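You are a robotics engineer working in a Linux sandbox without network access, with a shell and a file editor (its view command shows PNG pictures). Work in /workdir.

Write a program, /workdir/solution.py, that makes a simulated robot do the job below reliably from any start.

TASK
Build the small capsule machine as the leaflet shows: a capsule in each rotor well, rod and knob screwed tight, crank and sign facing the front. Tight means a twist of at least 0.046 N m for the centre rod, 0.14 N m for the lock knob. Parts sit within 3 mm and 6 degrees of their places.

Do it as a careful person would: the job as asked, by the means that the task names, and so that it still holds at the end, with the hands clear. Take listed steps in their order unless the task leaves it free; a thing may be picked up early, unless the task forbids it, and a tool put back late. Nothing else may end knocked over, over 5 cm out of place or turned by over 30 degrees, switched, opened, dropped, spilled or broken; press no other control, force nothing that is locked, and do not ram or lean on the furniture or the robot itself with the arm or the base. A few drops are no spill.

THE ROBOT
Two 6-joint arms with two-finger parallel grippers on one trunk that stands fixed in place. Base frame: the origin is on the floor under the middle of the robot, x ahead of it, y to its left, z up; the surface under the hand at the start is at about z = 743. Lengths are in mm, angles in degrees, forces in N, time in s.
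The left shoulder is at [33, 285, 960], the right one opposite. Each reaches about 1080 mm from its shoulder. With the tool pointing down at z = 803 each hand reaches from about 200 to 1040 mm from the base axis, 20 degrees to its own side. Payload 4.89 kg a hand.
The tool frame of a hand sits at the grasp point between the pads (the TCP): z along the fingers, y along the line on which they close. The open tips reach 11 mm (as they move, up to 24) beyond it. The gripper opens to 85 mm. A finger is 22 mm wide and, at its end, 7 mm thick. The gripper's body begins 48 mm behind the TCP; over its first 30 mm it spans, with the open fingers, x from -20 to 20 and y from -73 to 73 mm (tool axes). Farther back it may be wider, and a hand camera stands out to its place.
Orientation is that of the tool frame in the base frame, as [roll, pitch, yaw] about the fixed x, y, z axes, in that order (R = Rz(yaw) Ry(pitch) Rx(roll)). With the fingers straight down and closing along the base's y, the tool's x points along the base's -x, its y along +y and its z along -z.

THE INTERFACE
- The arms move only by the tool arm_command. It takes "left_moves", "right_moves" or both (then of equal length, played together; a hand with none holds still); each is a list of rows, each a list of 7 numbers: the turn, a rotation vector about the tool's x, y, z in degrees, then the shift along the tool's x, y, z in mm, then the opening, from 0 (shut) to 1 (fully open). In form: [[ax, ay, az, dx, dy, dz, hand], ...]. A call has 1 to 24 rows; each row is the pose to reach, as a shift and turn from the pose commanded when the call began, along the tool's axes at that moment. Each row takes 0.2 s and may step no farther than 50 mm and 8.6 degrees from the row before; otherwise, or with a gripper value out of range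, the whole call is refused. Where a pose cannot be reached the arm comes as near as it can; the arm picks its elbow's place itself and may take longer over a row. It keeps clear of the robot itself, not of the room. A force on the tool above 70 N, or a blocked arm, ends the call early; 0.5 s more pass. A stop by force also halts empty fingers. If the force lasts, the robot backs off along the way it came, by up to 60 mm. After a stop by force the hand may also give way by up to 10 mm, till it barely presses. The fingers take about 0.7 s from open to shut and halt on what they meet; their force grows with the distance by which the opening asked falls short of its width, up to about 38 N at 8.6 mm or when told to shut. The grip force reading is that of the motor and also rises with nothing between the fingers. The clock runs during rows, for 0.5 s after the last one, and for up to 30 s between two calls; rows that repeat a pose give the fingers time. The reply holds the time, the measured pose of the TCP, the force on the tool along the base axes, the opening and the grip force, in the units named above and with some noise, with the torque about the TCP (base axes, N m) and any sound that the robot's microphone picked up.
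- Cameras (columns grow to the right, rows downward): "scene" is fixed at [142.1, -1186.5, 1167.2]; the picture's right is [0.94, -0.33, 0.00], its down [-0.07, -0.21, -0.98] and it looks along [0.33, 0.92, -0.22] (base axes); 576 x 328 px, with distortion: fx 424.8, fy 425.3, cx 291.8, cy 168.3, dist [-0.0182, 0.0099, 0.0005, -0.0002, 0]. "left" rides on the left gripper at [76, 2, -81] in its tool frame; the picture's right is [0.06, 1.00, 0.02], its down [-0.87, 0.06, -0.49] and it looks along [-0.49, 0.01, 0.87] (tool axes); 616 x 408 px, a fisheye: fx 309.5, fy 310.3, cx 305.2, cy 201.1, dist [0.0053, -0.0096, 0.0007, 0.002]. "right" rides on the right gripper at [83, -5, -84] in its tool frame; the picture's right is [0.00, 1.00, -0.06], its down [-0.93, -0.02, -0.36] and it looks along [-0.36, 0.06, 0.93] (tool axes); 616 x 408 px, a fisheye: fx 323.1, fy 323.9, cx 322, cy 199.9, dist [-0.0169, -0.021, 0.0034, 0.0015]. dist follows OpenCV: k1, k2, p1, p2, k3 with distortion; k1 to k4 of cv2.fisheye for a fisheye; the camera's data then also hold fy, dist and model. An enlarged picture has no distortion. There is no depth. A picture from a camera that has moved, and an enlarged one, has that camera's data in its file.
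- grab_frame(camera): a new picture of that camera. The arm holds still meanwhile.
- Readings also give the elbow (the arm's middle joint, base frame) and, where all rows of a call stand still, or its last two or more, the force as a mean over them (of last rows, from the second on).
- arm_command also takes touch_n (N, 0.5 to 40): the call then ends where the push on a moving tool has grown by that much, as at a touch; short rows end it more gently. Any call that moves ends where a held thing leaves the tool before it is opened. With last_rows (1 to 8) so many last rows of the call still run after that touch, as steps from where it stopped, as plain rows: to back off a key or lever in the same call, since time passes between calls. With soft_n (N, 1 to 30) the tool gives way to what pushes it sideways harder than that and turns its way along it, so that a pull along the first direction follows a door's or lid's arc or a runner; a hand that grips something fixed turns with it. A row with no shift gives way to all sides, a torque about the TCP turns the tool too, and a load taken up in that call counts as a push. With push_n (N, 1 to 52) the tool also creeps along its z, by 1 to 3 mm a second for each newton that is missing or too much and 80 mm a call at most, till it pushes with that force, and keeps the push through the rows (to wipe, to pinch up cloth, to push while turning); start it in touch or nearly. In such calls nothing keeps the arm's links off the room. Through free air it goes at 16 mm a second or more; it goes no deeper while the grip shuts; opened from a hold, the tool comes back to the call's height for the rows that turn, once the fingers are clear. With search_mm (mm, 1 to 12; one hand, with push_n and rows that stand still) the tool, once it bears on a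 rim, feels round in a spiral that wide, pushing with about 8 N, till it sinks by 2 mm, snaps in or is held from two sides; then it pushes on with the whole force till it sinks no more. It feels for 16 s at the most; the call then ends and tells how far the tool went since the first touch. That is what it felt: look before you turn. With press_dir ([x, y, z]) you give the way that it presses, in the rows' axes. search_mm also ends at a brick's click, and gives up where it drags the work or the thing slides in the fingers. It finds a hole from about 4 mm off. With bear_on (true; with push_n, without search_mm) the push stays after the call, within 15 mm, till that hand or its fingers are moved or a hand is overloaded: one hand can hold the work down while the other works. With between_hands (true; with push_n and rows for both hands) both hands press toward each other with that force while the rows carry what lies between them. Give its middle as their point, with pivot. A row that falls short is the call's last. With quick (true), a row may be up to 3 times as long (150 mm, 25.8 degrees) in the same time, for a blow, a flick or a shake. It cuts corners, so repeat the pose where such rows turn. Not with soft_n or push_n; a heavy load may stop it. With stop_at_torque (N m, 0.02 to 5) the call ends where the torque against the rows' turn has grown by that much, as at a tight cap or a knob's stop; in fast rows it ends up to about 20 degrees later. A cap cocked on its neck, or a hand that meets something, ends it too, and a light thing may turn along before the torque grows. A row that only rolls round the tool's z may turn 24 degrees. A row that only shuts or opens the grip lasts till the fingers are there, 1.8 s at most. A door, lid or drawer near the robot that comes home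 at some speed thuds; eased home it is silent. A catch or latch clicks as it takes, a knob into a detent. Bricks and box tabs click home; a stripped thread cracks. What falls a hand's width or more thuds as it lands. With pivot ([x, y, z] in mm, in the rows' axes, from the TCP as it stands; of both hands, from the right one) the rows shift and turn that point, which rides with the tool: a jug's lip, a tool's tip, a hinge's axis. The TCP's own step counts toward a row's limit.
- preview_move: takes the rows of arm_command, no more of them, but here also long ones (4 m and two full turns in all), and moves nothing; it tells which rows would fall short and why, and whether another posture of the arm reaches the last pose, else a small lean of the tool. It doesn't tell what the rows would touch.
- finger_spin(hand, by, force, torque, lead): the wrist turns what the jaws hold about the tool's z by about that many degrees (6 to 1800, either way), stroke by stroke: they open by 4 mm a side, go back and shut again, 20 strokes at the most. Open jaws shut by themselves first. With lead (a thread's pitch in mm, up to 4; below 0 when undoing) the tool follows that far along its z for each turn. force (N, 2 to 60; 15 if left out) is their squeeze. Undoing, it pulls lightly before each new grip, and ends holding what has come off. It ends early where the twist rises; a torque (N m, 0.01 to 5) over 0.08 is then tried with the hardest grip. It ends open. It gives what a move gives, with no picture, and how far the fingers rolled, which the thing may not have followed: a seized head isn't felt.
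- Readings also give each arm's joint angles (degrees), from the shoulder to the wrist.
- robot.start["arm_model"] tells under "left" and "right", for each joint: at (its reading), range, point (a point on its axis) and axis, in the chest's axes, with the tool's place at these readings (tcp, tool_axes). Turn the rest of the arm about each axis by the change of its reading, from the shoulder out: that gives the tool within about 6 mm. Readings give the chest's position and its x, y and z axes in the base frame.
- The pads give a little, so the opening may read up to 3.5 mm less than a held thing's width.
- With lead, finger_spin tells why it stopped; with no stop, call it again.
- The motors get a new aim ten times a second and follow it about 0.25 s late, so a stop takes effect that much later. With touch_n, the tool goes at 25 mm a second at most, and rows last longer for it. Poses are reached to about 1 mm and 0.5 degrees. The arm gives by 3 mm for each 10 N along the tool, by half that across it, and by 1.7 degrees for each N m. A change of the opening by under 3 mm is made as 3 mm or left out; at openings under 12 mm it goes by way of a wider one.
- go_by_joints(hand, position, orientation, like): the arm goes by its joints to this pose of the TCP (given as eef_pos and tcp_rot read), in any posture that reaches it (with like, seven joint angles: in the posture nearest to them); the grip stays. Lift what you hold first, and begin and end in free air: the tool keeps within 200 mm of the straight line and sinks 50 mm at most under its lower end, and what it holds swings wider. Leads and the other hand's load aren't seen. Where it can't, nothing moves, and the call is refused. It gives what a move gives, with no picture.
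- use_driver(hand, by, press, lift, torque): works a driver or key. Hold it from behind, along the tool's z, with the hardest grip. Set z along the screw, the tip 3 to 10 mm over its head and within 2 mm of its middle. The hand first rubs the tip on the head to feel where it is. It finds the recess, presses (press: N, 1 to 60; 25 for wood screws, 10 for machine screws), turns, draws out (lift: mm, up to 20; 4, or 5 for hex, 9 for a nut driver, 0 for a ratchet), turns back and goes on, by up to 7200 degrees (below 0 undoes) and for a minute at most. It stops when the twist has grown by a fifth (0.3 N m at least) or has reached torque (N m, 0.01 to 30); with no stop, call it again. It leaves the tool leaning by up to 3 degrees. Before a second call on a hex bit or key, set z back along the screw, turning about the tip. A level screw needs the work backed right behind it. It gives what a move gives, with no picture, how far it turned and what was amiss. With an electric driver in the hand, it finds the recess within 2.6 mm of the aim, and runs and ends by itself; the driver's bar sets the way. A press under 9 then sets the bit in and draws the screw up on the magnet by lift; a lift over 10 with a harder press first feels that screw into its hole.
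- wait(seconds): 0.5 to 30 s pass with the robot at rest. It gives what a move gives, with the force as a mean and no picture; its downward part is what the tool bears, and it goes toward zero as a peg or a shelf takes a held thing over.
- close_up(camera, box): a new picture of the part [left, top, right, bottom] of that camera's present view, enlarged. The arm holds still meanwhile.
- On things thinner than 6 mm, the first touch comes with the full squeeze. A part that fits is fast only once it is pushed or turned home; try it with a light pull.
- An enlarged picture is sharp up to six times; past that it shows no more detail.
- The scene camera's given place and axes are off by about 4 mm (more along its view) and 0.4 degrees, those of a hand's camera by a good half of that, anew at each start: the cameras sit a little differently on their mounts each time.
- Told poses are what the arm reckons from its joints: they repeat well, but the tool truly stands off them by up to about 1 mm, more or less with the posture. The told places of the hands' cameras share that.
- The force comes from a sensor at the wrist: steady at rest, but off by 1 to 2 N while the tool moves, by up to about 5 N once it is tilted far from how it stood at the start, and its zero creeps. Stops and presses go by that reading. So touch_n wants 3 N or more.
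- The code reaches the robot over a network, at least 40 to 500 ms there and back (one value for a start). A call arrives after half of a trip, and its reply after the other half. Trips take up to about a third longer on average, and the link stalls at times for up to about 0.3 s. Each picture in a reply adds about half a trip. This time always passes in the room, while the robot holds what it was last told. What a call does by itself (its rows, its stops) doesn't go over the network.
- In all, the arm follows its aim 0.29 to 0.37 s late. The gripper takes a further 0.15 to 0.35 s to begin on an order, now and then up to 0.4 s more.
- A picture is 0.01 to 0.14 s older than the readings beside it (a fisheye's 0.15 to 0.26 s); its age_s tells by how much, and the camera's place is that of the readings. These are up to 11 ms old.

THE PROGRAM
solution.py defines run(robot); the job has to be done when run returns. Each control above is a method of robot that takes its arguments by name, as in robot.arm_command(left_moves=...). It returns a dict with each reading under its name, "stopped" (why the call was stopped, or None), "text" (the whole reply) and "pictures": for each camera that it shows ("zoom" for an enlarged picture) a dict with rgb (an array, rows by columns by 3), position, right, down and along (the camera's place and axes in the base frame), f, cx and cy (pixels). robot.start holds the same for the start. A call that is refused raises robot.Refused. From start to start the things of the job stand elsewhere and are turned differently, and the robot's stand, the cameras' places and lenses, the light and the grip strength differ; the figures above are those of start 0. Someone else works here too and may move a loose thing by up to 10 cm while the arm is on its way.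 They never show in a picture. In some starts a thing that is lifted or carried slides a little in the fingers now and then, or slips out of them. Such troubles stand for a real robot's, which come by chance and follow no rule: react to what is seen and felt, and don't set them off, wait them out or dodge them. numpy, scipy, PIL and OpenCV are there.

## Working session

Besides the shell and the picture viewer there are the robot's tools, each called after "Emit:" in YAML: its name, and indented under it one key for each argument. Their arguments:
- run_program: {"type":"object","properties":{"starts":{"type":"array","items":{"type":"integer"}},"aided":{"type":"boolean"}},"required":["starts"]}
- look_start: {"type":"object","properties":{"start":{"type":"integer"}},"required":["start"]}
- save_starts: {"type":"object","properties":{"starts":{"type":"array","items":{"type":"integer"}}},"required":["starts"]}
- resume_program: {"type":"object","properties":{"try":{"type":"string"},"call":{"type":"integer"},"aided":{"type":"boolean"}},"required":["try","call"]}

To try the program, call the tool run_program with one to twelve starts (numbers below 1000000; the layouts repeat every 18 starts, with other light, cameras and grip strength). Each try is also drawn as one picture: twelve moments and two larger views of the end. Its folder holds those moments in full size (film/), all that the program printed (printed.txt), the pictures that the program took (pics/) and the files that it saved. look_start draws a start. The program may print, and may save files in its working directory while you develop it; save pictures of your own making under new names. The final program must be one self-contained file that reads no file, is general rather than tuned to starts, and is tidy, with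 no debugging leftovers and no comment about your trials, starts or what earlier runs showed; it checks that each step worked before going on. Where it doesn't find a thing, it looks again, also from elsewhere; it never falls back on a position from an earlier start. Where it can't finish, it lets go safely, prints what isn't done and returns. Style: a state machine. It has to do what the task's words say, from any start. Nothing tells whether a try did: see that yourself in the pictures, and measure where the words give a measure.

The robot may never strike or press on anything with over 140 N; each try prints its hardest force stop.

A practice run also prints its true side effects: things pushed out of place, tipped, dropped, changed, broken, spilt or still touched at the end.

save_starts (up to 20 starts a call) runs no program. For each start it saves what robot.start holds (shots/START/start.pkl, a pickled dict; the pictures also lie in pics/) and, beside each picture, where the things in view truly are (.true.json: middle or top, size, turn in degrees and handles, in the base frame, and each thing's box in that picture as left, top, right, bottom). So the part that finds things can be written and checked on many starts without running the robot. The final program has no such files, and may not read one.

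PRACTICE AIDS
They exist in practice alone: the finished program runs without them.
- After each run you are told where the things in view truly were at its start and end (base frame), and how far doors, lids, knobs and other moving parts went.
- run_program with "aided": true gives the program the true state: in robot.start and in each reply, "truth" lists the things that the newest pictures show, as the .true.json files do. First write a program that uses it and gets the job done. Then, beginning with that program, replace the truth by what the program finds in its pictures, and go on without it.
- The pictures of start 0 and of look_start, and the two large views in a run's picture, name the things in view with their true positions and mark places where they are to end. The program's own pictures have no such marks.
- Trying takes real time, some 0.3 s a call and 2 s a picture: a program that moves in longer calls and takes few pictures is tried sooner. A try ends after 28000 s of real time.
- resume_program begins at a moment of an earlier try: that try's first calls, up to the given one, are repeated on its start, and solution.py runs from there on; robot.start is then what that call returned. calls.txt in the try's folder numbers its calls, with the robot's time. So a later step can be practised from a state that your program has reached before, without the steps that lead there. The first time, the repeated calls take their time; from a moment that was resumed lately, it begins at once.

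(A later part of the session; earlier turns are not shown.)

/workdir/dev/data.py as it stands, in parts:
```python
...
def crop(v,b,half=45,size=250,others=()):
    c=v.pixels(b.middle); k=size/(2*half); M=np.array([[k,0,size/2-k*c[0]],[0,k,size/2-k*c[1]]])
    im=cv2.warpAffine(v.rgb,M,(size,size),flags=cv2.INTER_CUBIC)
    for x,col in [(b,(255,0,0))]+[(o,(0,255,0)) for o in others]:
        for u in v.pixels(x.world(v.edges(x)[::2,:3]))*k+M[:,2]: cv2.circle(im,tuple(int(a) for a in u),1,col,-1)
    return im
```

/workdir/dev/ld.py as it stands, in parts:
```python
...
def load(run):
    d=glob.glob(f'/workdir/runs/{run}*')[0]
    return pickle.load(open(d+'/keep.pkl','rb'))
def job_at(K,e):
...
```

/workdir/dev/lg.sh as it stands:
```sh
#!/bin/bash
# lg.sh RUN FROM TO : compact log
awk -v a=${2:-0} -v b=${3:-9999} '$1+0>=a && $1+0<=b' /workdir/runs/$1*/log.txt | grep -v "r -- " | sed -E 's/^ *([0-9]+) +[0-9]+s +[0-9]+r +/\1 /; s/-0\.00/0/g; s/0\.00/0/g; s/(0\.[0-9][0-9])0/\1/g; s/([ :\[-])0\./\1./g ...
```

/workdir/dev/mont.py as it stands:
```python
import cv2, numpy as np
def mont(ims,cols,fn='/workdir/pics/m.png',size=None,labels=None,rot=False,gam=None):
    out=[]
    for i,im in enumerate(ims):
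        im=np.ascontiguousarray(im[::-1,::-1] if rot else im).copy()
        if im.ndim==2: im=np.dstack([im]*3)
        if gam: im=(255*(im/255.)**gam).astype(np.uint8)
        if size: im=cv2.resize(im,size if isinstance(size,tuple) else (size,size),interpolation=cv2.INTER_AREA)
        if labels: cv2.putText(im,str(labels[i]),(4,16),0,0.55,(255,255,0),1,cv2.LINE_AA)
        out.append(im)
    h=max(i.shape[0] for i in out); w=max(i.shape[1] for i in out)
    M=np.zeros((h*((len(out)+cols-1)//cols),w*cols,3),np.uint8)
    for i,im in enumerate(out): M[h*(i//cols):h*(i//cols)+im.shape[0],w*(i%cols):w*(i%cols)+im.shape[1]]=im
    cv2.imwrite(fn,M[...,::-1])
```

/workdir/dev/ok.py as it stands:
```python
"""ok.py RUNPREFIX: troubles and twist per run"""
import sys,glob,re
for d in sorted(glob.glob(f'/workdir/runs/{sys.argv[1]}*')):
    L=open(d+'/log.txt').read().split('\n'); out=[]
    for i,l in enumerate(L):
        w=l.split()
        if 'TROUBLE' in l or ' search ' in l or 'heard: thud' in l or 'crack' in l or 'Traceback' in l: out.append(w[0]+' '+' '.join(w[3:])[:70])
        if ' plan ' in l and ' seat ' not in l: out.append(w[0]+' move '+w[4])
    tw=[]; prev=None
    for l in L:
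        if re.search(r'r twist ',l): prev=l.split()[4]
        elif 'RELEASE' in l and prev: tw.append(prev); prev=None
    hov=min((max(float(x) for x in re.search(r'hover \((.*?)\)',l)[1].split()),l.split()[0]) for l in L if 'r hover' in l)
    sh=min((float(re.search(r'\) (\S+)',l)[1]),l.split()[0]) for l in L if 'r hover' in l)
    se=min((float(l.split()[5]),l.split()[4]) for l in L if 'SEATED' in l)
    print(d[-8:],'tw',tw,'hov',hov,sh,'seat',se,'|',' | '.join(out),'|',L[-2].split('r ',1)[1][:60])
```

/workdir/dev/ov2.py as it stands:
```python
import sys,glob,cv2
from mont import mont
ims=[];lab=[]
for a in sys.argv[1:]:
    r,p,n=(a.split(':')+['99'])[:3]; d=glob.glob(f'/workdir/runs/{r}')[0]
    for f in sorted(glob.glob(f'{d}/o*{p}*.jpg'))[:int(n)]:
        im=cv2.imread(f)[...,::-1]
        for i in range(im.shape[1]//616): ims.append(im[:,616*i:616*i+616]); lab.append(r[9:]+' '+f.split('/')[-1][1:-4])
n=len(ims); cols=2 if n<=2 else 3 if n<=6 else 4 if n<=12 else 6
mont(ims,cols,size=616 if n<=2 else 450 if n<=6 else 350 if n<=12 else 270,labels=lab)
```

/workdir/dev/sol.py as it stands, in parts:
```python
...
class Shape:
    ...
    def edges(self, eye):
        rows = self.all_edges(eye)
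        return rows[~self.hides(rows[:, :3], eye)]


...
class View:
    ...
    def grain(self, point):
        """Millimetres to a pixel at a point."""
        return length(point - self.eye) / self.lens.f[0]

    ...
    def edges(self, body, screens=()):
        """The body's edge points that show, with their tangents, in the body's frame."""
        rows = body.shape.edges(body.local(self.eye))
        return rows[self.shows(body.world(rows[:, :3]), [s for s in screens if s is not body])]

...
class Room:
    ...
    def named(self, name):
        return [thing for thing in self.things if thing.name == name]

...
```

```bash
cd /workdir; python3 dev/ok.py 018; grep -n -i "stops so far\|70 N\|force on the tool" runs/018_start109/log.txt | head -5 | cut -c1-300
```

```text
start108 tw ['0.330', '0.290'] hov (0.415, '104') (0.71, '104') seat (0.636, 'plate') | 276 search 0.579 [-0.36 1.04 0.58 1.19 -0.02 -0.83] [-6.90 5.70 10.20] | end; left to do: () cpu 106.5
start109 tw ['0.300', '0.330'] hov (0.421, '115') (0.681, '115') seat (0.639, 'plate') | 36 move housing | 325 search 0.125 [0.45 0.94 0.12 0.16 0.02 -1.35] [-2.90 -1.80 7.00] | end; left to do: () cpu 116.2
start110 tw ['0.190', '0.320'] hov (0.428, '113') (0.658, '311') seat (0.634, 'plate') | 36 move housing | 284 search 0.550 [-0.64 -2.21 0.55 -0.24 -0.04 -0.79] [4.50 1.50 6.70] | end; left to do: () cpu 118.7
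start111 tw ['0.300', '0.310'] hov (0.378, '112') (0.63, '112') seat (0.54, 'knob') | 36 move housing | 284 search -1.251 [0.44 -1.52 -1.25 0.16 -0.30 0.18] [-2.20 -2.80 7.30] | end; left to do: () cpu 113.8
start112 tw ['0.140', '0.290'] hov (0.38, '115') (0.644, '353') seat (0.656, 'knob') | 36 move housing | 64 search -3.3 [1.15 0.25 -3.28 -0.02 -0.97 -0.56] [0.10 -0.80 1.90] | end; left to do: () cpu 111.5
start113 tw ['0.300', '0.340'] hov (0.133, '39') (0.249, '39') seat (0.673, 'knob') | 36 move housing | 39 TROUBLE the housing is not where it was | 55 move housing | end; left to do: () cpu 168.0
264:296  1007s 1042r    > arm_command (stops so far: 1, the hardest at 70 N stopped in row 6 (left hand): the force on the tool passed its limit at 70 N (the readings are from after the stop); the commanded pose is now the measured one)
266:297  1010s 1049r    > arm_command (stops so far: 1, the hardest at 70 N)
268:298  1012s 1055r    > arm_command (stops so far: 1, the hardest at 70 N)
270:299  1014s 1062r    > arm_command (stops so far: 1, the hardest at 70 N)
272:300  1016s 1069r    > arm_command (stops so far: 1, the hardest at 70 N)
```

View /workdir/runs/018_start109/film.png

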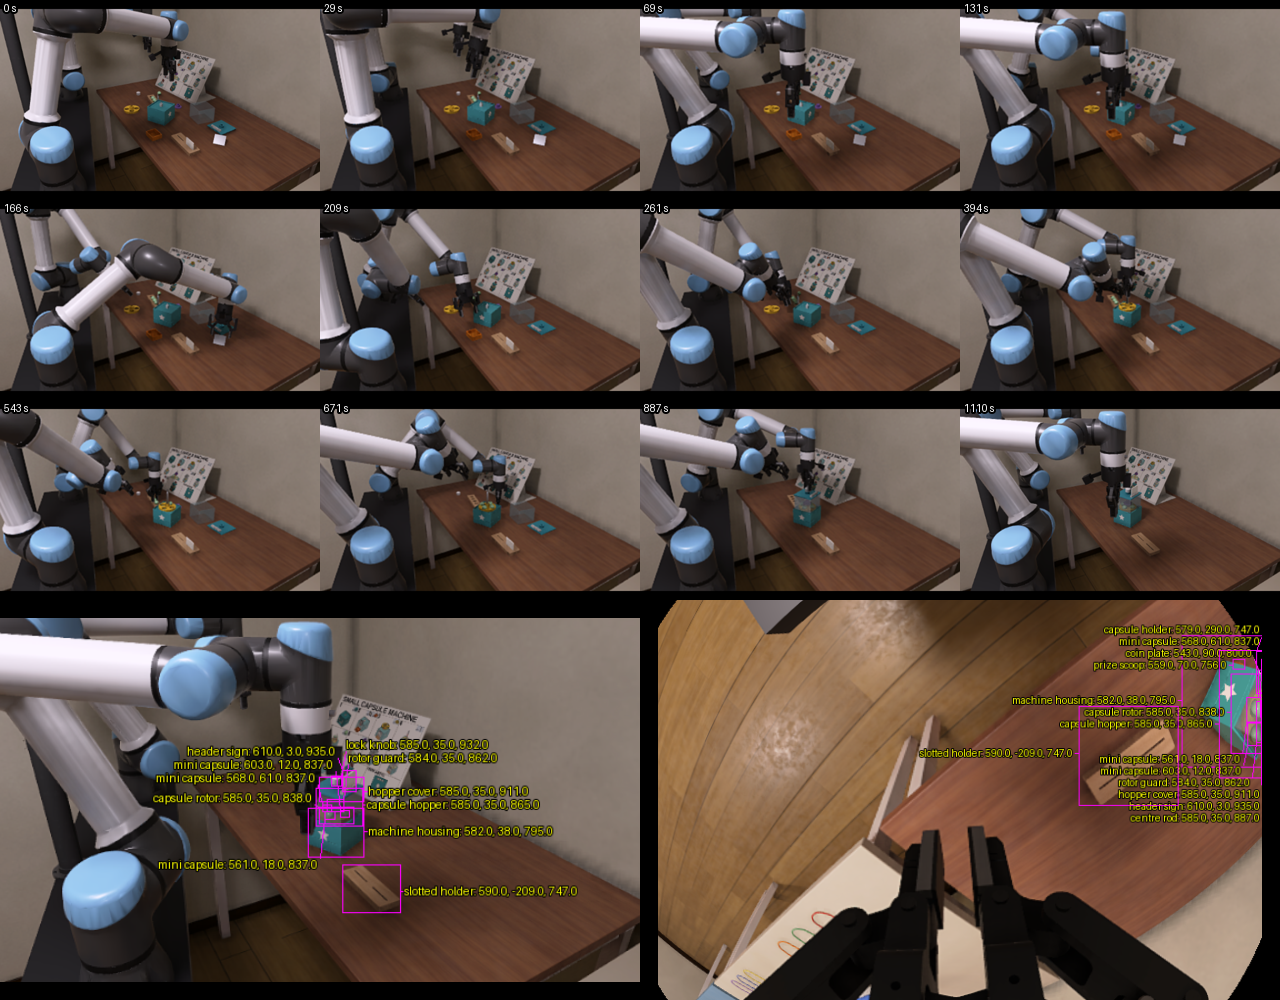

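```bash
cd /workdir && dev/lg.sh 018_start109 280 312 220 | grep -v "(stops so far: 1, the hardest at 70 N)"; sed -n '290,299p' runs/018_start109/calls.txt | cut -c1-700
```

```text
283 machine (0.77 .812) .771 [.48 .32 -1.01 -.12] [-1.27 -1.09 -.95]
283 in hand .823 .461 [.83 .07 -.11 .17 -.21 0]
286 machine (0.847 .802) .759 [-.17 .01 -.91 0] [-1.62 -1.21 -.49]
286 in hand .783 .456 [-.10 .07 -.15 .03 .14 0]
287 insert .63 [-.42 -.13 .63] [.50 1.10 0]
288 > finger_spin (fingers rolled: 860.0 strokes: 6)
289 > finger_spin (fingers rolled: 900.0 strokes: 6)
290 > finger_spin (fingers rolled: 136.0 strokes: 3 stopped: the twist at the wrist rose to the torque asked for)
294 twist .06 [-3.10 2.00 12.30] [582.50 36.80 951.10]
295 twist .06 [-2.60 2.70 13.10] [582.50 36.90 951.10]
296 > arm_command (stops so far: 1, the hardest at 70 N stopped in row 6 (left hand): the force on the tool passed its limit at 70 N (the readings are from after the stop); the commanded pose is now the measured one)
296 twist -.01 [1.90 1.00 -.40] [582.00 37.10 950.70]
297 twist .14 [3.40 3.80 13.60] [583.70 37.20 950.20]
298 twist .18 [3.90 -.50 12.70] [583.10 36.50 950.40]
299 twist .17 [4.70 -.60 13.10] [583.50 36.00 950.10]
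300 twist .20 [4.40 -.10 12.40] [583.40 35.90 950.10]
301 twist .23 [1.70 .50 12.30] [583.30 35.80 950]
302 twist .32 [3.10 -.20 14.30] [583.20 35.90 950.10]
303 twist .33 [3.00 0 13.00] [583.10 35.90 950.10]
307 machine (0.696 .773) .719 [.13 1.21 -.56 -.67] [-2.24 -1.24 -.01]
307 SEATED knob .755 .615 [-.20 -.30 -1.75 .04 .05 0]
307 plan sign right seat 00 21.0 [0 0 0]
312 hover (0.652 .034 .325 .052) .741 [.53 -.65 -.32 0 0 -.18]
290 990.0 s finger_spin
291 995.9 s arm_command
292 998.5 s arm_command
293 1000.4 s arm_command
294 1002.7 s arm_command
295 1005.0 s arm_command
296 1007.4 s arm_command
297 1009.7 s arm_command
298 1012.0 s arm_command
299 1014.2 s arm_command
```

```bash
cd /workdir && grep -H "passed its limit" runs/*/log.txt | cut -c1-150; for s in 108 110 111 112 113; do echo $s; grep "r twist" runs/018_start$s/log.txt | awk '{printf "%s ", $5}'; echo; done; dev/lg.sh 018_start112 120 175 120 | grep -E "twist|spin" | awk 'NR<8 || NR%6==0'
```

```text
runs/018_start109/log.txt:296  1007s 1042r    > arm_command (stops so far: 1, the hardest at 70 N stopped in row 6 (left hand): the force on the tool 
108
0.060 0.320 0.330 0.060 0.090 0.030 0.080 0.110 0.110 0.130 0.140 0.200 0.270 0.290 0.260 0.290 
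110
0.060 0.060 0.220 0.190 0.050 0.070 0.080 0.110 0.090 0.120 0.170 0.190 0.210 0.260 0.260 0.290 0.320 
111
0.260 0.300 0.070 0.090 0.130 0.120 0.150 0.170 0.170 0.170 0.270 0.200 0.150 0.290 0.310 
112
0.060 0.090 0.010 0.120 0.120 0.130 0.120 0.140 0.020 0.020 0.030 0.010 0.030 0.020 0.020 0.010 0.020 -0.010 0.020 0.000 0.020 0.030 0.010 0.040 0.020 0.030 0.040 0.020 0.040 0.030 0.020 0.040 0.070 0.090 0.100 0.140 0.140 0.190 0.180 0.200 0.220 0.210 0.290 0.290 
113
0.070 0.300 0.300 0.120 0.110 0.160 0.170 0.220 0.230 0.230 0.260 0.300 0.340 
127 > finger_spin (fingers rolled: 1050.0 strokes: 7)
128 > finger_spin (fingers rolled: 900.0 strokes: 6)
129 > finger_spin (fingers rolled: 8.0 strokes: 2 stopped: the twist at the wrist rose to the torque asked for)
132 twist .06 [-.90 -.50 8.20] [763.60 -195.00 917.50]
133 twist .09 [-1.20 -.80 8.10] [763.70 -195.10 917.30]
134 twist .01 [-1.10 -.60 8.60] [763.90 -195.30 917.10]
135 twist .12 [-.60 -.90 6.30] [764.00 -195.30 916.60]
```

Emit:
run_program:
  starts: [114,115,116,117,118,119]

```text
start 114: the program ran to its end; ended at 1184 s after 413 calls; force stops 0; side effects: none; picture: runs/019_start114/film.png
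truly, at the start (base frame, mm): machine housing middle [554.0, -41.0, 790.0], turned 122.0 degrees; prize scoop middle [699.0, 66.0, 748.0], turned 108.0 degrees; coin plate middle [603.0, -169.0, 746.0], turned 160.0 degrees; capsule rotor middle [812.0, -201.0, 751.0], turned -10.0 degrees; mini capsule middle [550.0, 385.0, 758.0], turned 70.0 degrees; mini capsule middle [563.0, 353.0, 758.0], turned -77.0 degrees; mini capsule middle [577.0, 320.0, 758.0], turned 72.0 degrees; mini capsule middle [591.0, 287.0, 758.0], turned -38.0 degrees; rotor guard middle [374.0, 329.0, 746.0], turned 2.0 degrees; capsule hopper middle [397.0, 4.0, 777.0], turned -125.0 degrees; hopper cover middle [492.0, 171.0, 747.0], turned 74.0 degrees; header sign middle [426.0, -280.0, 764.0], turned 109.0 degrees; centre rod middle [604.0, 254.0, 784.0], turned -48.0 degrees; lock knob middle [416.0, -104.0, 747.0], turned -32.0 degrees; capsule holder middle [575.0, 325.0, 744.0], turned -67.0 degrees; slotted holder middle [413.0, -243.0, 744.0], turned -71.0 degrees
truly, at the end (base frame, mm): machine housing middle [561.0, -19.0, 790.0], turned 31.0 degrees; prize scoop middle [579.0, -50.0, 753.0], turned 31.0 degrees; coin plate middle [592.0, -72.0, 795.0], turned 31.0 degrees; capsule rotor middle [559.0, -16.0, 830.0], turned 31.0 degrees; mini capsule middle [544.0, 9.0, 829.0], turned 9.0 degrees; mini capsule middle [574.0, -41.0, 829.0], turned -101.0 degrees; mini capsule middle [584.0, -2.0, 829.0], turned 124.0 degrees; mini capsule middle [535.0, -30.0, 829.0], turned -17.0 degrees; rotor guard middle [558.0, -16.0, 853.0], turned -34.0 degrees; capsule hopper middle [559.0, -16.0, 856.0], turned -149.0 degrees; hopper cover middle [559.0, -16.0, 900.0], turned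 31.0 degrees; header sign middle [538.0, 17.0, 922.0], turned 31.0 degrees; centre rod middle [559.0, -16.0, 877.0], turned 31.0 degrees; lock knob middle [559.0, -16.0, 920.0], turned -147.0 degrees; slotted holder middle [412.0, -243.0, 744.0], turned -71.0 degrees; capsule holder middle [575.0, 324.0, 744.0], turned -67.0 degrees
GRIP: the plate slipped out of the fingers
GRIP: the sign slipped out of the fingers
APPROACH: the sign is not where it was
The machine is built.

start 115: the program ran to its end; ended at 1110 s after 373 calls; force stops 0; side effects: none; picture: runs/019_start115/film.png
truly, at the start (base frame, mm): machine housing middle [579.0, -63.0, 790.0], turned -10.0 degrees; prize scoop middle [506.0, 289.0, 749.0], turned 109.0 degrees; coin plate middle [421.0, -366.0, 747.0], turned 98.0 degrees; capsule rotor middle [476.0, 64.0, 752.0], turned -134.0 degrees; mini capsule middle [686.0, 196.0, 759.0], turned -67.0 degrees; mini capsule middle [691.0, 161.0, 759.0], turned -9.0 degrees; mini capsule middle [695.0, 126.0, 759.0], turned 134.0 degrees; mini capsule middle [700.0, 91.0, 759.0], turned -124.0 degrees; rotor guard middle [408.0, -100.0, 747.0], turned 26.0 degrees; capsule hopper middle [743.0, -164.0, 777.0], turned -90.0 degrees; hopper cover middle [623.0, -438.0, 748.0], turned -45.0 degrees; header sign middle [476.0, -266.0, 765.0], turned 97.0 degrees; centre rod middle [704.0, 56.0, 785.0], turned -13.0 degrees; lock knob middle [632.0, 244.0, 748.0], turned -105.0 degrees; slotted holder middle [471.0, -227.0, 745.0], turned -83.0 degrees; capsule holder middle [695.0, 131.0, 745.0], turned -83.0 degrees
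truly, at the end (base frame, mm): machine housing middle [582.0, -57.0, 790.0], turned -25.0 degrees; prize scoop middle [567.0, -90.0, 754.0], turned 155.0 degrees; coin plate middle [556.0, -112.0, 795.0], turned -25.0 degrees; capsule rotor middle [584.0, -54.0, 831.0], turned 155.0 degrees; mini capsule middle [610.0, -66.0, 830.0], turned -55.0 degrees; mini capsule middle [572.0, -80.0, 830.0], turned -73.0 degrees; mini capsule middle [559.0, -42.0, 830.0], turned 147.0 degrees; mini capsule middle [597.0, -28.0, 830.0], turned 163.0 degrees; rotor guard middle [584.0, -54.0, 854.0], turned 8.0 degrees; capsule hopper middle [584.0, -54.0, 856.0], turned -116.0 degrees; hopper cover middle [584.0, -54.0, 900.0], turned -26.0 degrees; header sign middle [601.0, -19.0, 922.0], turned -26.0 degrees; centre rod middle [584.0, -54.0, 877.0], turned -9.0 degrees; lock knob middle [584.0, -54.0, 920.0], turned 3.0 degrees; slotted holder middle [471.0, -227.0, 745.0], turned -83.0 degrees
GRIP: the fingers missed the rotor
The machine is built.

start 116: the program ran to its end; ended at 1142 s after 353 calls; force stops 0; side effects: none; picture: runs/019_start116/film.png
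truly, at the start (base frame, mm): machine housing middle [453.0, -87.0, 795.0], turned 6.0 degrees; prize scoop middle [525.0, -310.0, 751.0], turned -178.0 degrees; coin plate middle [561.0, -236.0, 748.0], turned 47.0 degrees; capsule rotor middle [459.0, 41.0, 754.0], turned 37.0 degrees; mini capsule middle [602.0, 147.0, 761.0], turned -64.0 degrees; mini capsule middle [621.0, 115.0, 761.0], turned 123.0 degrees; mini capsule middle [639.0, 82.0, 761.0], turned -107.0 degrees; mini capsule middle [657.0, 49.0, 761.0], turned -34.0 degrees; rotor guard middle [466.0, 177.0, 749.0], turned 150.0 degrees; capsule hopper middle [674.0, -92.0, 781.0], turned 94.0 degrees; hopper cover middle [635.0, -468.0, 750.0], turned 20.0 degrees; header sign middle [422.0, -506.0, 768.0], turned 66.0 degrees; centre rod middle [675.0, 17.0, 789.0], turned -136.0 degrees; lock knob middle [496.0, 335.0, 749.0], turned 164.0 degrees; leaflet middle [862.0, 165.0, 867.0], turned -94.0 degrees; capsule holder middle [636.0, 87.0, 747.0], turned -61.0 degrees
truly, at the end (base frame, mm): machine housing middle [453.0, -88.0, 795.0], turned 6.0 degrees; prize scoop middle [456.0, -125.0, 756.0], turned -174.0 degrees; coin plate middle [459.0, -152.0, 800.0], turned 6.0 degrees; capsule rotor middle [452.0, -84.0, 837.0], turned 5.0 degrees; mini capsule middle [450.0, -53.0, 836.0], turned -109.0 degrees; mini capsule middle [483.0, -80.0, 836.0], turned 138.0 degrees; mini capsule middle [455.0, -114.0, 836.0], turned -156.0 degrees; mini capsule middle [423.0, -87.0, 836.0], turned -17.0 degrees; rotor guard middle [453.0, -84.0, 862.0], turned 138.0 degrees; capsule hopper middle [453.0, -84.0, 864.0], turned 96.0 degrees; hopper cover middle [453.0, -84.0, 911.0], turned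 6.0 degrees; header sign middle [449.0, -44.0, 934.0], turned 6.0 degrees; centre rod middle [453.0, -84.0, 887.0], turned -178.0 degrees; lock knob middle [453.0, -84.0, 932.0], turned 3.0 degrees; slotted holder middle [439.0, -468.0, 747.0], turned -115.0 degrees
GRIP: the fingers missed the cover
The machine is built.

start 117: the program ran to its end; ended at 1041 s after 349 calls; force stops 0; side effects: none; picture: runs/019_start117/film.png
truly, at the start (base frame, mm): machine housing middle [709.0, -110.0, 788.0], turned -165.0 degrees; prize scoop middle [882.0, 34.0, 746.0], turned -107.0 degrees; coin plate middle [559.0, -190.0, 743.0], turned 131.0 degrees; capsule rotor middle [645.0, 95.0, 749.0], turned -42.0 degrees; mini capsule middle [803.0, 214.0, 755.0], turned -71.0 degrees; mini capsule middle [799.0, 178.0, 755.0], turned -179.0 degrees; mini capsule middle [795.0, 143.0, 755.0], turned -81.0 degrees; mini capsule middle [791.0, 107.0, 755.0], turned -136.0 degrees; rotor guard middle [648.0, -271.0, 744.0], turned -17.0 degrees; capsule hopper middle [885.0, -162.0, 775.0], turned 89.0 degrees; hopper cover middle [827.0, -488.0, 745.0], turned 48.0 degrees; header sign middle [587.0, -438.0, 762.0], turned 79.0 degrees; centre rod middle [786.0, 72.0, 783.0], turned -94.0 degrees; lock knob middle [713.0, 283.0, 744.0], turned -53.0 degrees; slotted holder middle [595.0, -399.0, 742.0], turned -101.0 degrees; capsule holder middle [796.0, 148.0, 742.0], turned -97.0 degrees
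truly, at the end (base frame, mm): machine housing middle [706.0, -112.0, 788.0], turned -176.0 degrees; prize scoop middle [704.0, -76.0, 750.0], turned -176.0 degrees; coin plate middle [701.0, -51.0, 793.0], turned -176.0 degrees; capsule rotor middle [706.0, -116.0, 829.0], turned -85.0 degrees; mini capsule middle [734.0, -114.0, 828.0], turned -81.0 degrees; mini capsule middle [678.0, -118.0, 828.0], turned 136.0 degrees; mini capsule middle [709.0, -145.0, 828.0], turned -86.0 degrees; mini capsule middle [704.0, -87.0, 828.0], turned 154.0 degrees; rotor guard middle [706.0, -116.0, 852.0], turned 52.0 degrees; capsule hopper middle [706.0, -116.0, 855.0], turned 95.0 degrees; hopper cover middle [706.0, -116.0, 899.0], turned -175.0 degrees; header sign middle [709.0, -155.0, 922.0], turned -175.0 degrees; lock knob middle [706.0, -116.0, 919.0], turned 12.0 degrees; slotted holder middle [595.0, -399.0, 742.0], turned -101.0 degrees
CARRY: the guard slipped out of the fingers
The machine is built.

start 118: the program ran to its end; ended at 1151 s after 365 calls; force stops 0; side effects: none; picture: runs/019_start118/film.png
truly, at the start (base frame, mm): machine housing middle [775.0, 54.0, 803.0], turned 98.0 degrees; prize scoop middle [629.0, 158.0, 760.0], turned 86.0 degrees; coin plate middle [502.0, -106.0, 758.0], turned 81.0 degrees; capsule rotor middle [770.0, -336.0, 763.0], turned -108.0 degrees; mini capsule middle [865.0, 452.0, 762.0], turned -53.0 degrees; mini capsule middle [770.0, 350.0, 770.0], turned 63.0 degrees; mini capsule middle [785.0, 317.0, 770.0], turned -62.0 degrees; mini capsule middle [800.0, 284.0, 770.0], turned -91.0 degrees; rotor guard middle [677.0, 416.0, 759.0], turned -6.0 degrees; capsule hopper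 middle [561.0, -6.0, 789.0], turned 1.0 degrees; hopper cover middle [645.0, 294.0, 760.0], turned -169.0 degrees; header sign middle [652.0, -241.0, 777.0], turned 67.0 degrees; centre rod middle [815.0, 251.0, 798.0], turned 53.0 degrees; lock knob middle [760.0, 482.0, 759.0], turned -115.0 degrees; slotted holder middle [668.0, -204.0, 757.0], turned -113.0 degrees; capsule holder middle [782.0, 322.0, 757.0], turned -65.0 degrees
truly, at the end (base frame, mm): machine housing middle [758.0, 19.0, 803.0], turned 14.0 degrees; prize scoop middle [767.0, -16.0, 765.0], turned -166.0 degrees; coin plate middle [773.0, -42.0, 808.0], turned 14.0 degrees; capsule rotor middle [757.0, 22.0, 844.0], turned -76.0 degrees; mini capsule middle [751.0, 51.0, 843.0], turned -138.0 degrees; mini capsule middle [729.0, 15.0, 843.0], turned 61.0 degrees; mini capsule middle [765.0, -6.0, 843.0], turned -93.0 degrees; mini capsule middle [786.0, 30.0, 843.0], turned -86.0 degrees; rotor guard middle [757.0, 22.0, 868.0], turned -29.0 degrees; capsule hopper middle [757.0, 23.0, 870.0], turned 14.0 degrees; hopper cover middle [757.0, 23.0, 915.0], turned 14.0 degrees; header sign middle [748.0, 60.0, 938.0], turned 14.0 degrees; centre rod middle [757.0, 23.0, 892.0], turned -76.0 degrees; lock knob middle [757.0, 23.0, 936.0], turned 5.0 degrees
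CARRY: the housing slipped out of the fingers
The machine is built.

start 119: the program ran to its end; ended at 1134 s after 348 calls; force stops 0; side effects: none; picture: runs/019_start119/film.png
truly, at the start (base frame, mm): machine housing middle [820.0, -207.0, 800.0], turned -6.0 degrees; prize scoop middle [640.0, -181.0, 758.0], turned 143.0 degrees; coin plate middle [485.0, -182.0, 756.0], turned 104.0 degrees; capsule rotor middle [590.0, 101.0, 761.0], turned -93.0 degrees; mini capsule middle [759.0, 278.0, 760.0], turned -3.0 degrees; mini capsule middle [728.0, 30.0, 768.0], turned -85.0 degrees; mini capsule middle [722.0, -5.0, 768.0], turned 153.0 degrees; mini capsule middle [717.0, -40.0, 768.0], turned 92.0 degrees; rotor guard middle [484.0, -64.0, 756.0], turned -162.0 degrees; capsule hopper middle [678.0, -333.0, 787.0], turned 43.0 degrees; hopper cover middle [726.0, -549.0, 757.0], turned 132.0 degrees; header sign middle [498.0, -419.0, 774.0], turned 83.0 degrees; centre rod middle [712.0, -75.0, 795.0], turned -64.0 degrees; lock knob middle [627.0, 263.0, 757.0], turned -125.0 degrees; slotted holder middle [503.0, -380.0, 755.0], turned -97.0 degrees; capsule holder middle [723.0, 1.0, 755.0], turned -99.0 degrees
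truly, at the end (base frame, mm): machine housing middle [593.0, -47.0, 800.0], turned -11.0 degrees; prize scoop middle [572.0, -137.0, 758.0], turned 167.0 degrees; coin plate middle [580.0, -107.0, 805.0], turned -11.0 degrees; capsule rotor middle [593.0, -43.0, 841.0], turned -101.0 degrees; mini capsule middle [588.0, -71.0, 840.0], turned -82.0 degrees; mini capsule middle [599.0, -14.0, 840.0], turned -53.0 degrees; mini capsule middle [622.0, -48.0, 840.0], turned -165.0 degrees; mini capsule middle [565.0, -37.0, 840.0], turned 133.0 degrees; rotor guard middle [593.0, -43.0, 864.0], turned -155.0 degrees; capsule hopper middle [593.0, -43.0, 867.0], turned 79.0 degrees; hopper cover middle [593.0, -43.0, 911.0], turned -11.0 degrees; header sign middle [601.0, -5.0, 934.0], turned -11.0 degrees; lock knob middle [593.0, -43.0, 931.0], turned 134.0 degrees; slotted holder middle [503.0, -380.0, 755.0], turned -97.0 degrees
The machine is built.
```

```bash
cd /workdir; python3 dev/ok.py 019; dev/lg.sh 019_start119 66 100 170; dev/lg.sh 019_start119 338 999 170; grep "r machine" runs/019_start119/log.txt | awk '{print $1,$(NF-6),$(NF-5),$(NF-3)}' | tr -d '[]' | awk '($2*$2+$3*$3>4 || $4*$4>2)' | tr '\n' ';'; cd dev; python3 ov2.py 019_start119:check_scoop
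```

```text
start114 tw ['0.140', '0.300'] hov (0.38, '274') (0.34, '371') seat (0.62, 'knob') | 36 move housing | 57 TROUBLE the plate slipped out of the fingers | 73 move housing | 350 TROUBLE the sign slipped out of the fingers | 366 move sign | 371 TROUBLE the sign is not where it was | end; left to do: () cpu 196.5
start115 tw ['0.340', '0.340'] hov (0.44, '133') (0.551, '352') seat (0.714, 'knob') | 94 TROUBLE the fingers missed the rotor | 266 search 3.3 [-0.78 2.15 3.25 3.77 0.10 0.93] [-3.80 0.90 8.40] | end; left to do: () cpu 142.2
start116 tw ['0.190', '0.350'] hov (0.447, '102') (0.667, '102') seat (0.638, 'scoop') | 249 TROUBLE the fingers missed the cover | end; left to do: () cpu 146.0
start117 tw ['0.410', '0.350'] hov (0.444, '102') (0.652, '102') seat (0.631, 'plate') | 209 > arm_command (heard: thud stopped in row 14 (right hand): the held th | 209 TROUBLE the guard slipped out of the fingers | 262 search 2.1 [-0.58 -2.41 2.11 0.09 2.44 3.57] [-2.80 -3.20 9.10] | end; left to do: () cpu 128.5
start118 tw ['0.270', '0.350'] hov (0.425, '64') (0.674, '138') seat (0.603, 'sign') | 36 move housing | 45 TROUBLE the housing slipped out of the fingers | 61 move housing | 316 search 0.959 [0.21 -1.05 0.96 0.00 -0.91 -0.95] [-1.00 -4.40 7.50] | 356 search 1.316 [-0.25 -0.69 1.32 0.94 0.06 -1.26] [-4.60 6.40 8.10] | end; left to do: () cpu 134.9
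start119 tw ['0.200', '0.330'] hov (0.394, '112') (0.674, '112') seat (0.358, 'knob') | 36 move housing | 265 search 0.733 [0.09 -0.31 0.73 0.07 -0.41 4.03] [3.30 -5.00 7.60] | 285 search -0.539 [1.00 0.26 -0.54 -0.37 0.79 -1.17] [2.50 -5.20 7.70] | end; left to do: () cpu 102.6
69 machine (0.91 .91) .871 [.13 -.15 -.87 -.02] [.75 -.14 -1.30]
69 SEATED plate .868 .519 [-.65 .96 .60 1.43 -.11 .02]
69 plan scoop right seat 2.0 70.7 [0 -9.52 1.22]
72 hover (0.598 .41) .895 [.24 -.22 -.46 0 0 -.23]
75 grip 52.4 52.7 [.02 -.39 -.09] [1.10 .70 .20]
79 machine (0.955 .872) .798 [.14 -1.63 .50 .03] [-.28 -1.56 .09]
79 in hand .875 .659 [-.08 .97 .37 -.13 -.28 .09]
82 machine (1.010 .881) .811 [-.01 -.44 .16 .06] [-.52 -.84 -.03]
82 in hand .80 .647 [.26 -.99 .08 -1.03 -.13 .08]
83 insert .225 [-.14 .22 -.24] [1.10 0 .20]
88 > arm_command (stopped in row 16 (right hand): touch)
88 push -1.738
91 machine (0.745 .82) .80 [-.15 1.02 .73 -.25] [1.01 -1.20 .08]
91 SEATED scoop .804 .621 [-1.30 .06 -1.13 0 0 0]
91 plan rotor left seat 00 42.4 [0 0 0]
94 hover (0.603 .347) .967 [.15 .77 -.28 0 0 -1.69]
97 grip 24.4 24.4 [-.47 .23 -.62] [-.10 .30 0]
338 insert .353 [.07 -.16 .35] [.70 .30 -.20]
342 machine (0.909 .816) .825 [-.34 -.45 -.79 -.11] [-.80 2.57 .75]
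342 SEATED sign 1.046 .581 [.24 -.28 0 -.16 .01 .09]
346 machine (0.935) .815 [.31 -.24 -.27 .20] [0 0 0]
346 SEATED scoop .395 .193 [.90 -.08 -.02 0 0 0]
348 end; left to do: () cpu 102.6
101 -0.91 1.84 0.06;136 -4.10 -2.30 -6.94;269 -0.70 -0.95 6.66;320 -1.84 0.62 -4.60;334 0.09 -6.61 0.02;
```

View /workdir/pics/m.png

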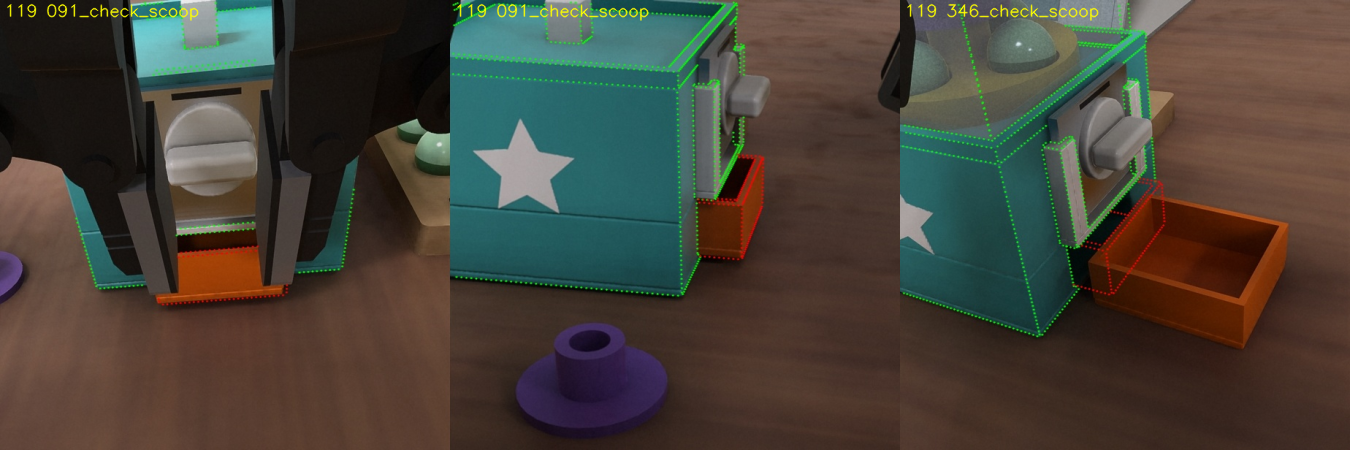

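```bash
cd /workdir/dev && cat > t20.py <<'E'
from data import *
from mont import mont
import sys
K=load(sys.argv[1]); ims=[];lab=[]
for e in K[1:]:
    if e['call']<int(sys.argv[2]) or e['tag'] in('survey',): continue
    job,views=job_at(K,e); s=job.room.named('scoop')[0]
    v=max(views,key=lambda v:len(v.edges(s,job.room.things)))
    if len(v.edges(s,job.room.things))>10: ims.append(crop(v,s,half=75/v.grain(s.middle),size=220)); lab.append(f"{e['call']} {e['tag']}")
print(len(ims)); mont(ims[:42],7,size=220,labels=lab)
E
OMP_NUM_THREADS=1 python3 t20.py 019_start119 91; ./lg.sh 019_start119 255 336 170 | grep -v "in hand\|twist"
```

```text
19
255 grip 23.2 24.4 [-.23 -.23 -.32] [0 -.40 1.80]
260 machine (0.869 .848) .806 [.48 .07 -1.06 .50] [.57 2.25 -.07]
263 machine (0.951 .782) .814 [.13 .17 -1.50 -.26] [.81 2.26 -.62]
264 > arm_command (stopped in row 13 (right hand): touch)
264 insert 4.9 [.52 .27 4.93] [.10 -.70 -1.60]
265 > arm_command (the right tool went since the first touch: [-.8, -.4, .3])
265 search .733 [.09 -.31 .73 .07 -.41 4.03] [3.30 -5.00 7.60]
269 machine (0.895 .72) .73 [-.70 -.95 1.39 6.66] [.28 2.47 2.22]
269 SEATED cover .815 .685 [-.02 -.59 -.58 -.02 0 .27]
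269 plan knob left seat 00 45.3 [0 0 4.70]
272 hover (0.506 .279) .847 [.75 .22 -.50 0 0 13.09]
275 grip 27.6 27.3 [-.54 .26 -.06] [.40 -.10 .90]
280 machine (0.787 .837) .764 [-.34 .35 -.92 .03] [-1.77 -2.34 -.24]
283 machine (0.857 .826) .76 [.10 .13 -1.00 .01] [-1.67 -2.24 -.29]
284 > arm_command (stopped in row 6 (left hand): touch)
284 insert 3.2 [-.16 -.69 3.16] [-.70 -.40 .60]
285 > arm_command (the left tool went since the first touch: [-.5, 1.8, .8])
285 search -.539 [1.00 .26 -.54 -.37 .79 -1.17] [2.50 -5.20 7.70]
286 > finger_spin (fingers rolled: 860.0 strokes: 6)
287 > finger_spin (fingers rolled: 866.0 strokes: 6 stopped: the grip shut on nothing)
320 machine (0.327 .807) .56 [-1.84 .62 -.02 -4.60] [.21 3.50 .54]
320 SEATED knob .358 .391 [-.26 -.11 -.47 .47 .07 -.01]
320 plan sign right seat 00 20.8 [0 0 0]
325 hover (0.594 .066 .434 .041) .892 [.92 -1.34 -.03 0 0 .41]
328 grip 2.9 2.8 [.35 .23 .20] [.50 -.30 -.60]
334 machine (0.81 .855) .843 [.09 -6.61 -.92 .02] [-.56 2.32 .53]
```

View /workdir/pics/m.png

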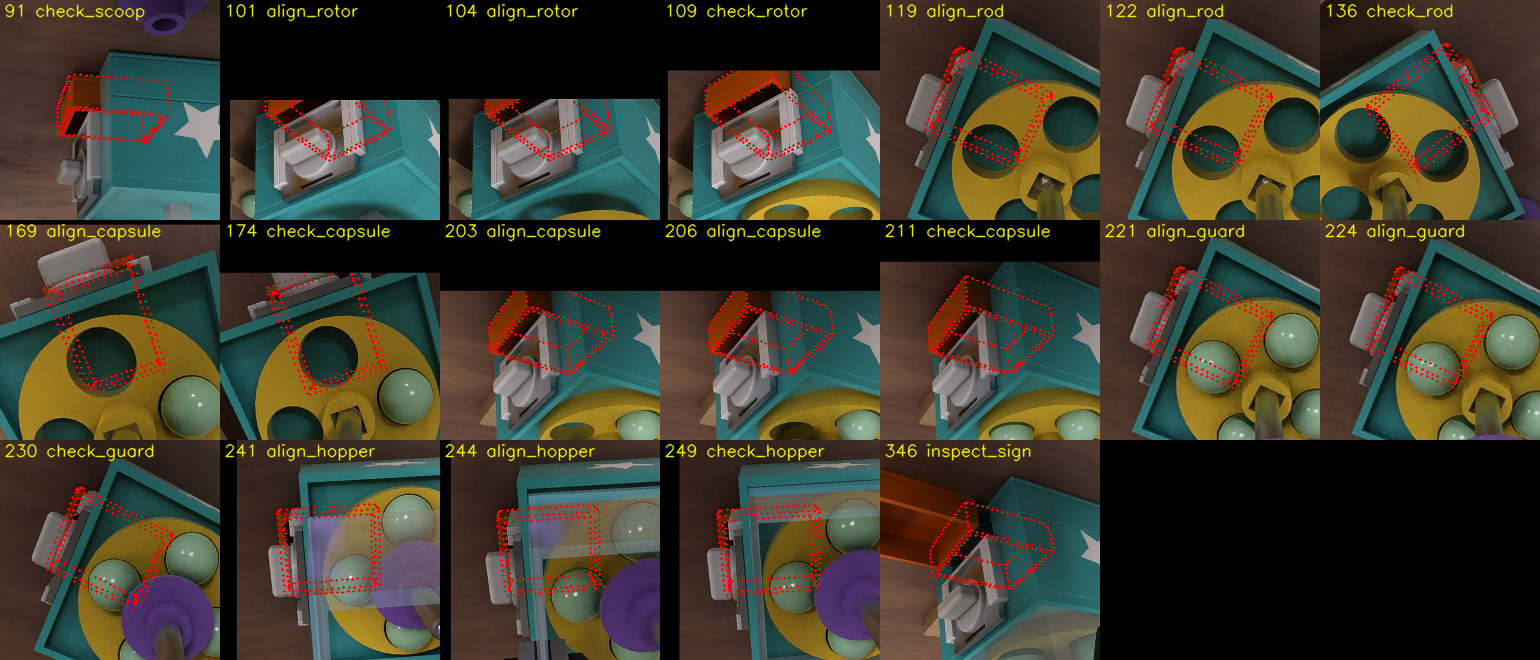

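```bash
cd /workdir/dev && ./lg.sh 019_start119 287 319 120 | awk 'NR<12 || NR%3==0'; sed -n '284,292p' ../runs/019_start119/calls.txt | tr '\n' ';'; ls ../runs/019_start119/film; grep -h "finger_spin" ../runs/01[2-9]*/log.txt | grep -o "stopped.*" | sort | uniq -c; for d in ../runs/01[4-9]*; do tail -4 $d/log.txt 2>/dev/null | grep "SEATED scoop" | cut -c20-80; done; python3 ov2.py 019_start119:2[68]*_work 019_start119:check_knob 019_start119:check_cover
```

```text
287 > finger_spin (fingers rolled: 866.0 strokes: 6 stopped: the grip shut on nothing)
291 twist .03 [.70 3.50 12.50] [592.40 -43.80 950.40]
292 twist .02 [.60 3.80 12.20] [592.40 -43.80 950.40]
293 twist .04 [1.00 3.40 12.60] [592.30 -43.90 950.40]
294 twist .02 [.60 3.20 12.60] [592.30 -43.90 950.30]
295 twist .04 [1.10 2.80 12.40] [592.10 -43.80 950.30]
296 twist .03 [1.60 2.90 12.50] [592.10 -43.80 950.30]
297 twist .04 [1.40 3.20 13.00] [592.00 -43.90 950.20]
298 twist .03 [-.80 1.30 14.20] [592.00 -43.80 950.20]
299 > finger_spin (fingers rolled: 256.0 strokes: 6 stopped: the twist at the wrist rose to the torque asked for)
302 twist .05 [-3.40 2.00 14.30] [593.30 -43.10 949.80]
303 twist .08 [-2.80 1.40 14.60] [593.30 -43.10 949.80]
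306 twist .13 [-2.40 .90 12.40] [593.40 -43.20 949.80]
309 twist .21 [-2.50 1.20 14.70] [593.40 -43.20 949.70]
312 twist .23 [-1.80 .20 12.80] [593.40 -43.10 949.60]
315 twist .32 [-3.00 .60 14.20] [593.40 -43.10 949.60]
284 793.9 s arm_command;285 812.0 s arm_command;286 873.9 s finger_spin;287 957.2 s finger_spin;288 962.9 s arm_command;289 965.0 s arm_command;290 966.5 s arm_command;291 968.6 s arm_command;292 970.8 s arm_command;00_0s.png
01_25s.png
02_59s.png
03_118s.png
04_158s.png
05_203s.png
06_253s.png
07_410s.png
08_513s.png
09_672s.png
10_874s.png
11_1134s.png
      2 stopped: the grip shut on nothing)
      9 stopped: the jaws are shut, and hold nothing)
     54 stopped: the twist at the wrist rose to the torque asked for)
ATED scoop 0.657 0.412 [1.69 -1.36 0.16 -1.43 -0.19 -0.15]
ATED scoop 0.966 0.500 [-0.80 0.39 -1.66 0.51 0.29 0.73]
ATED scoop 0.853 0.470 [2.86 0.96 -2.04 0.63 -0.36 -0.45]
ATED scoop 0.704 0.461 [1.81 0.11 -1.91 0.36 -0.18 -0.40]
ATED scoop 0.660 0.495 [1.48 0.30 -1.49 1.11 -0.42 -0.62]
ATED scoop 1.006 0.541 [-1.05 0.65 -1.95 0.00 -0.00 0.00]
ATED scoop 0.951 0.533 [-1.57 0.54 -1.78 0.00 -0.00 0.00]
ATED scoop 0.769 0.542 [-2.70 -1.13 -2.32 0.00 0.00 -0.00]
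ATED scoop 0.910 0.495 [-2.01 0.05 -1.97 0.00 0.00 -0.00]
ATED scoop 0.840 0.492 [2.93 0.56 -2.28 0.00 -0.00 -0.00]
ATED scoop 0.937 0.526 [1.97 0.48 -2.21 0.00 -0.00 -0.00]
ATED scoop 0.764 0.492 [-1.45 0.36 -2.00 0.00 -0.00 0.00]
ATED scoop 0.896 0.533 [1.11 0.35 -2.05 0.00 -0.00 -0.00]
ATED scoop 0.917 0.544 [2.49 -0.18 -2.12 0.00 -0.00 0.00]
ATED scoop 0.978 0.524 [-1.81 0.80 -2.10 0.00 0.00 0.00]
ATED scoop 0.944 0.531 [-2.78 0.25 -2.14 0.00 0.00 0.00]
ATED scoop 0.938 0.531 [2.05 0.47 -2.31 0.00 -0.00 -0.00]
ATED scoop 0.395 0.193 [0.90 -0.08 -0.02 0.00 0.00 -0.00]
```

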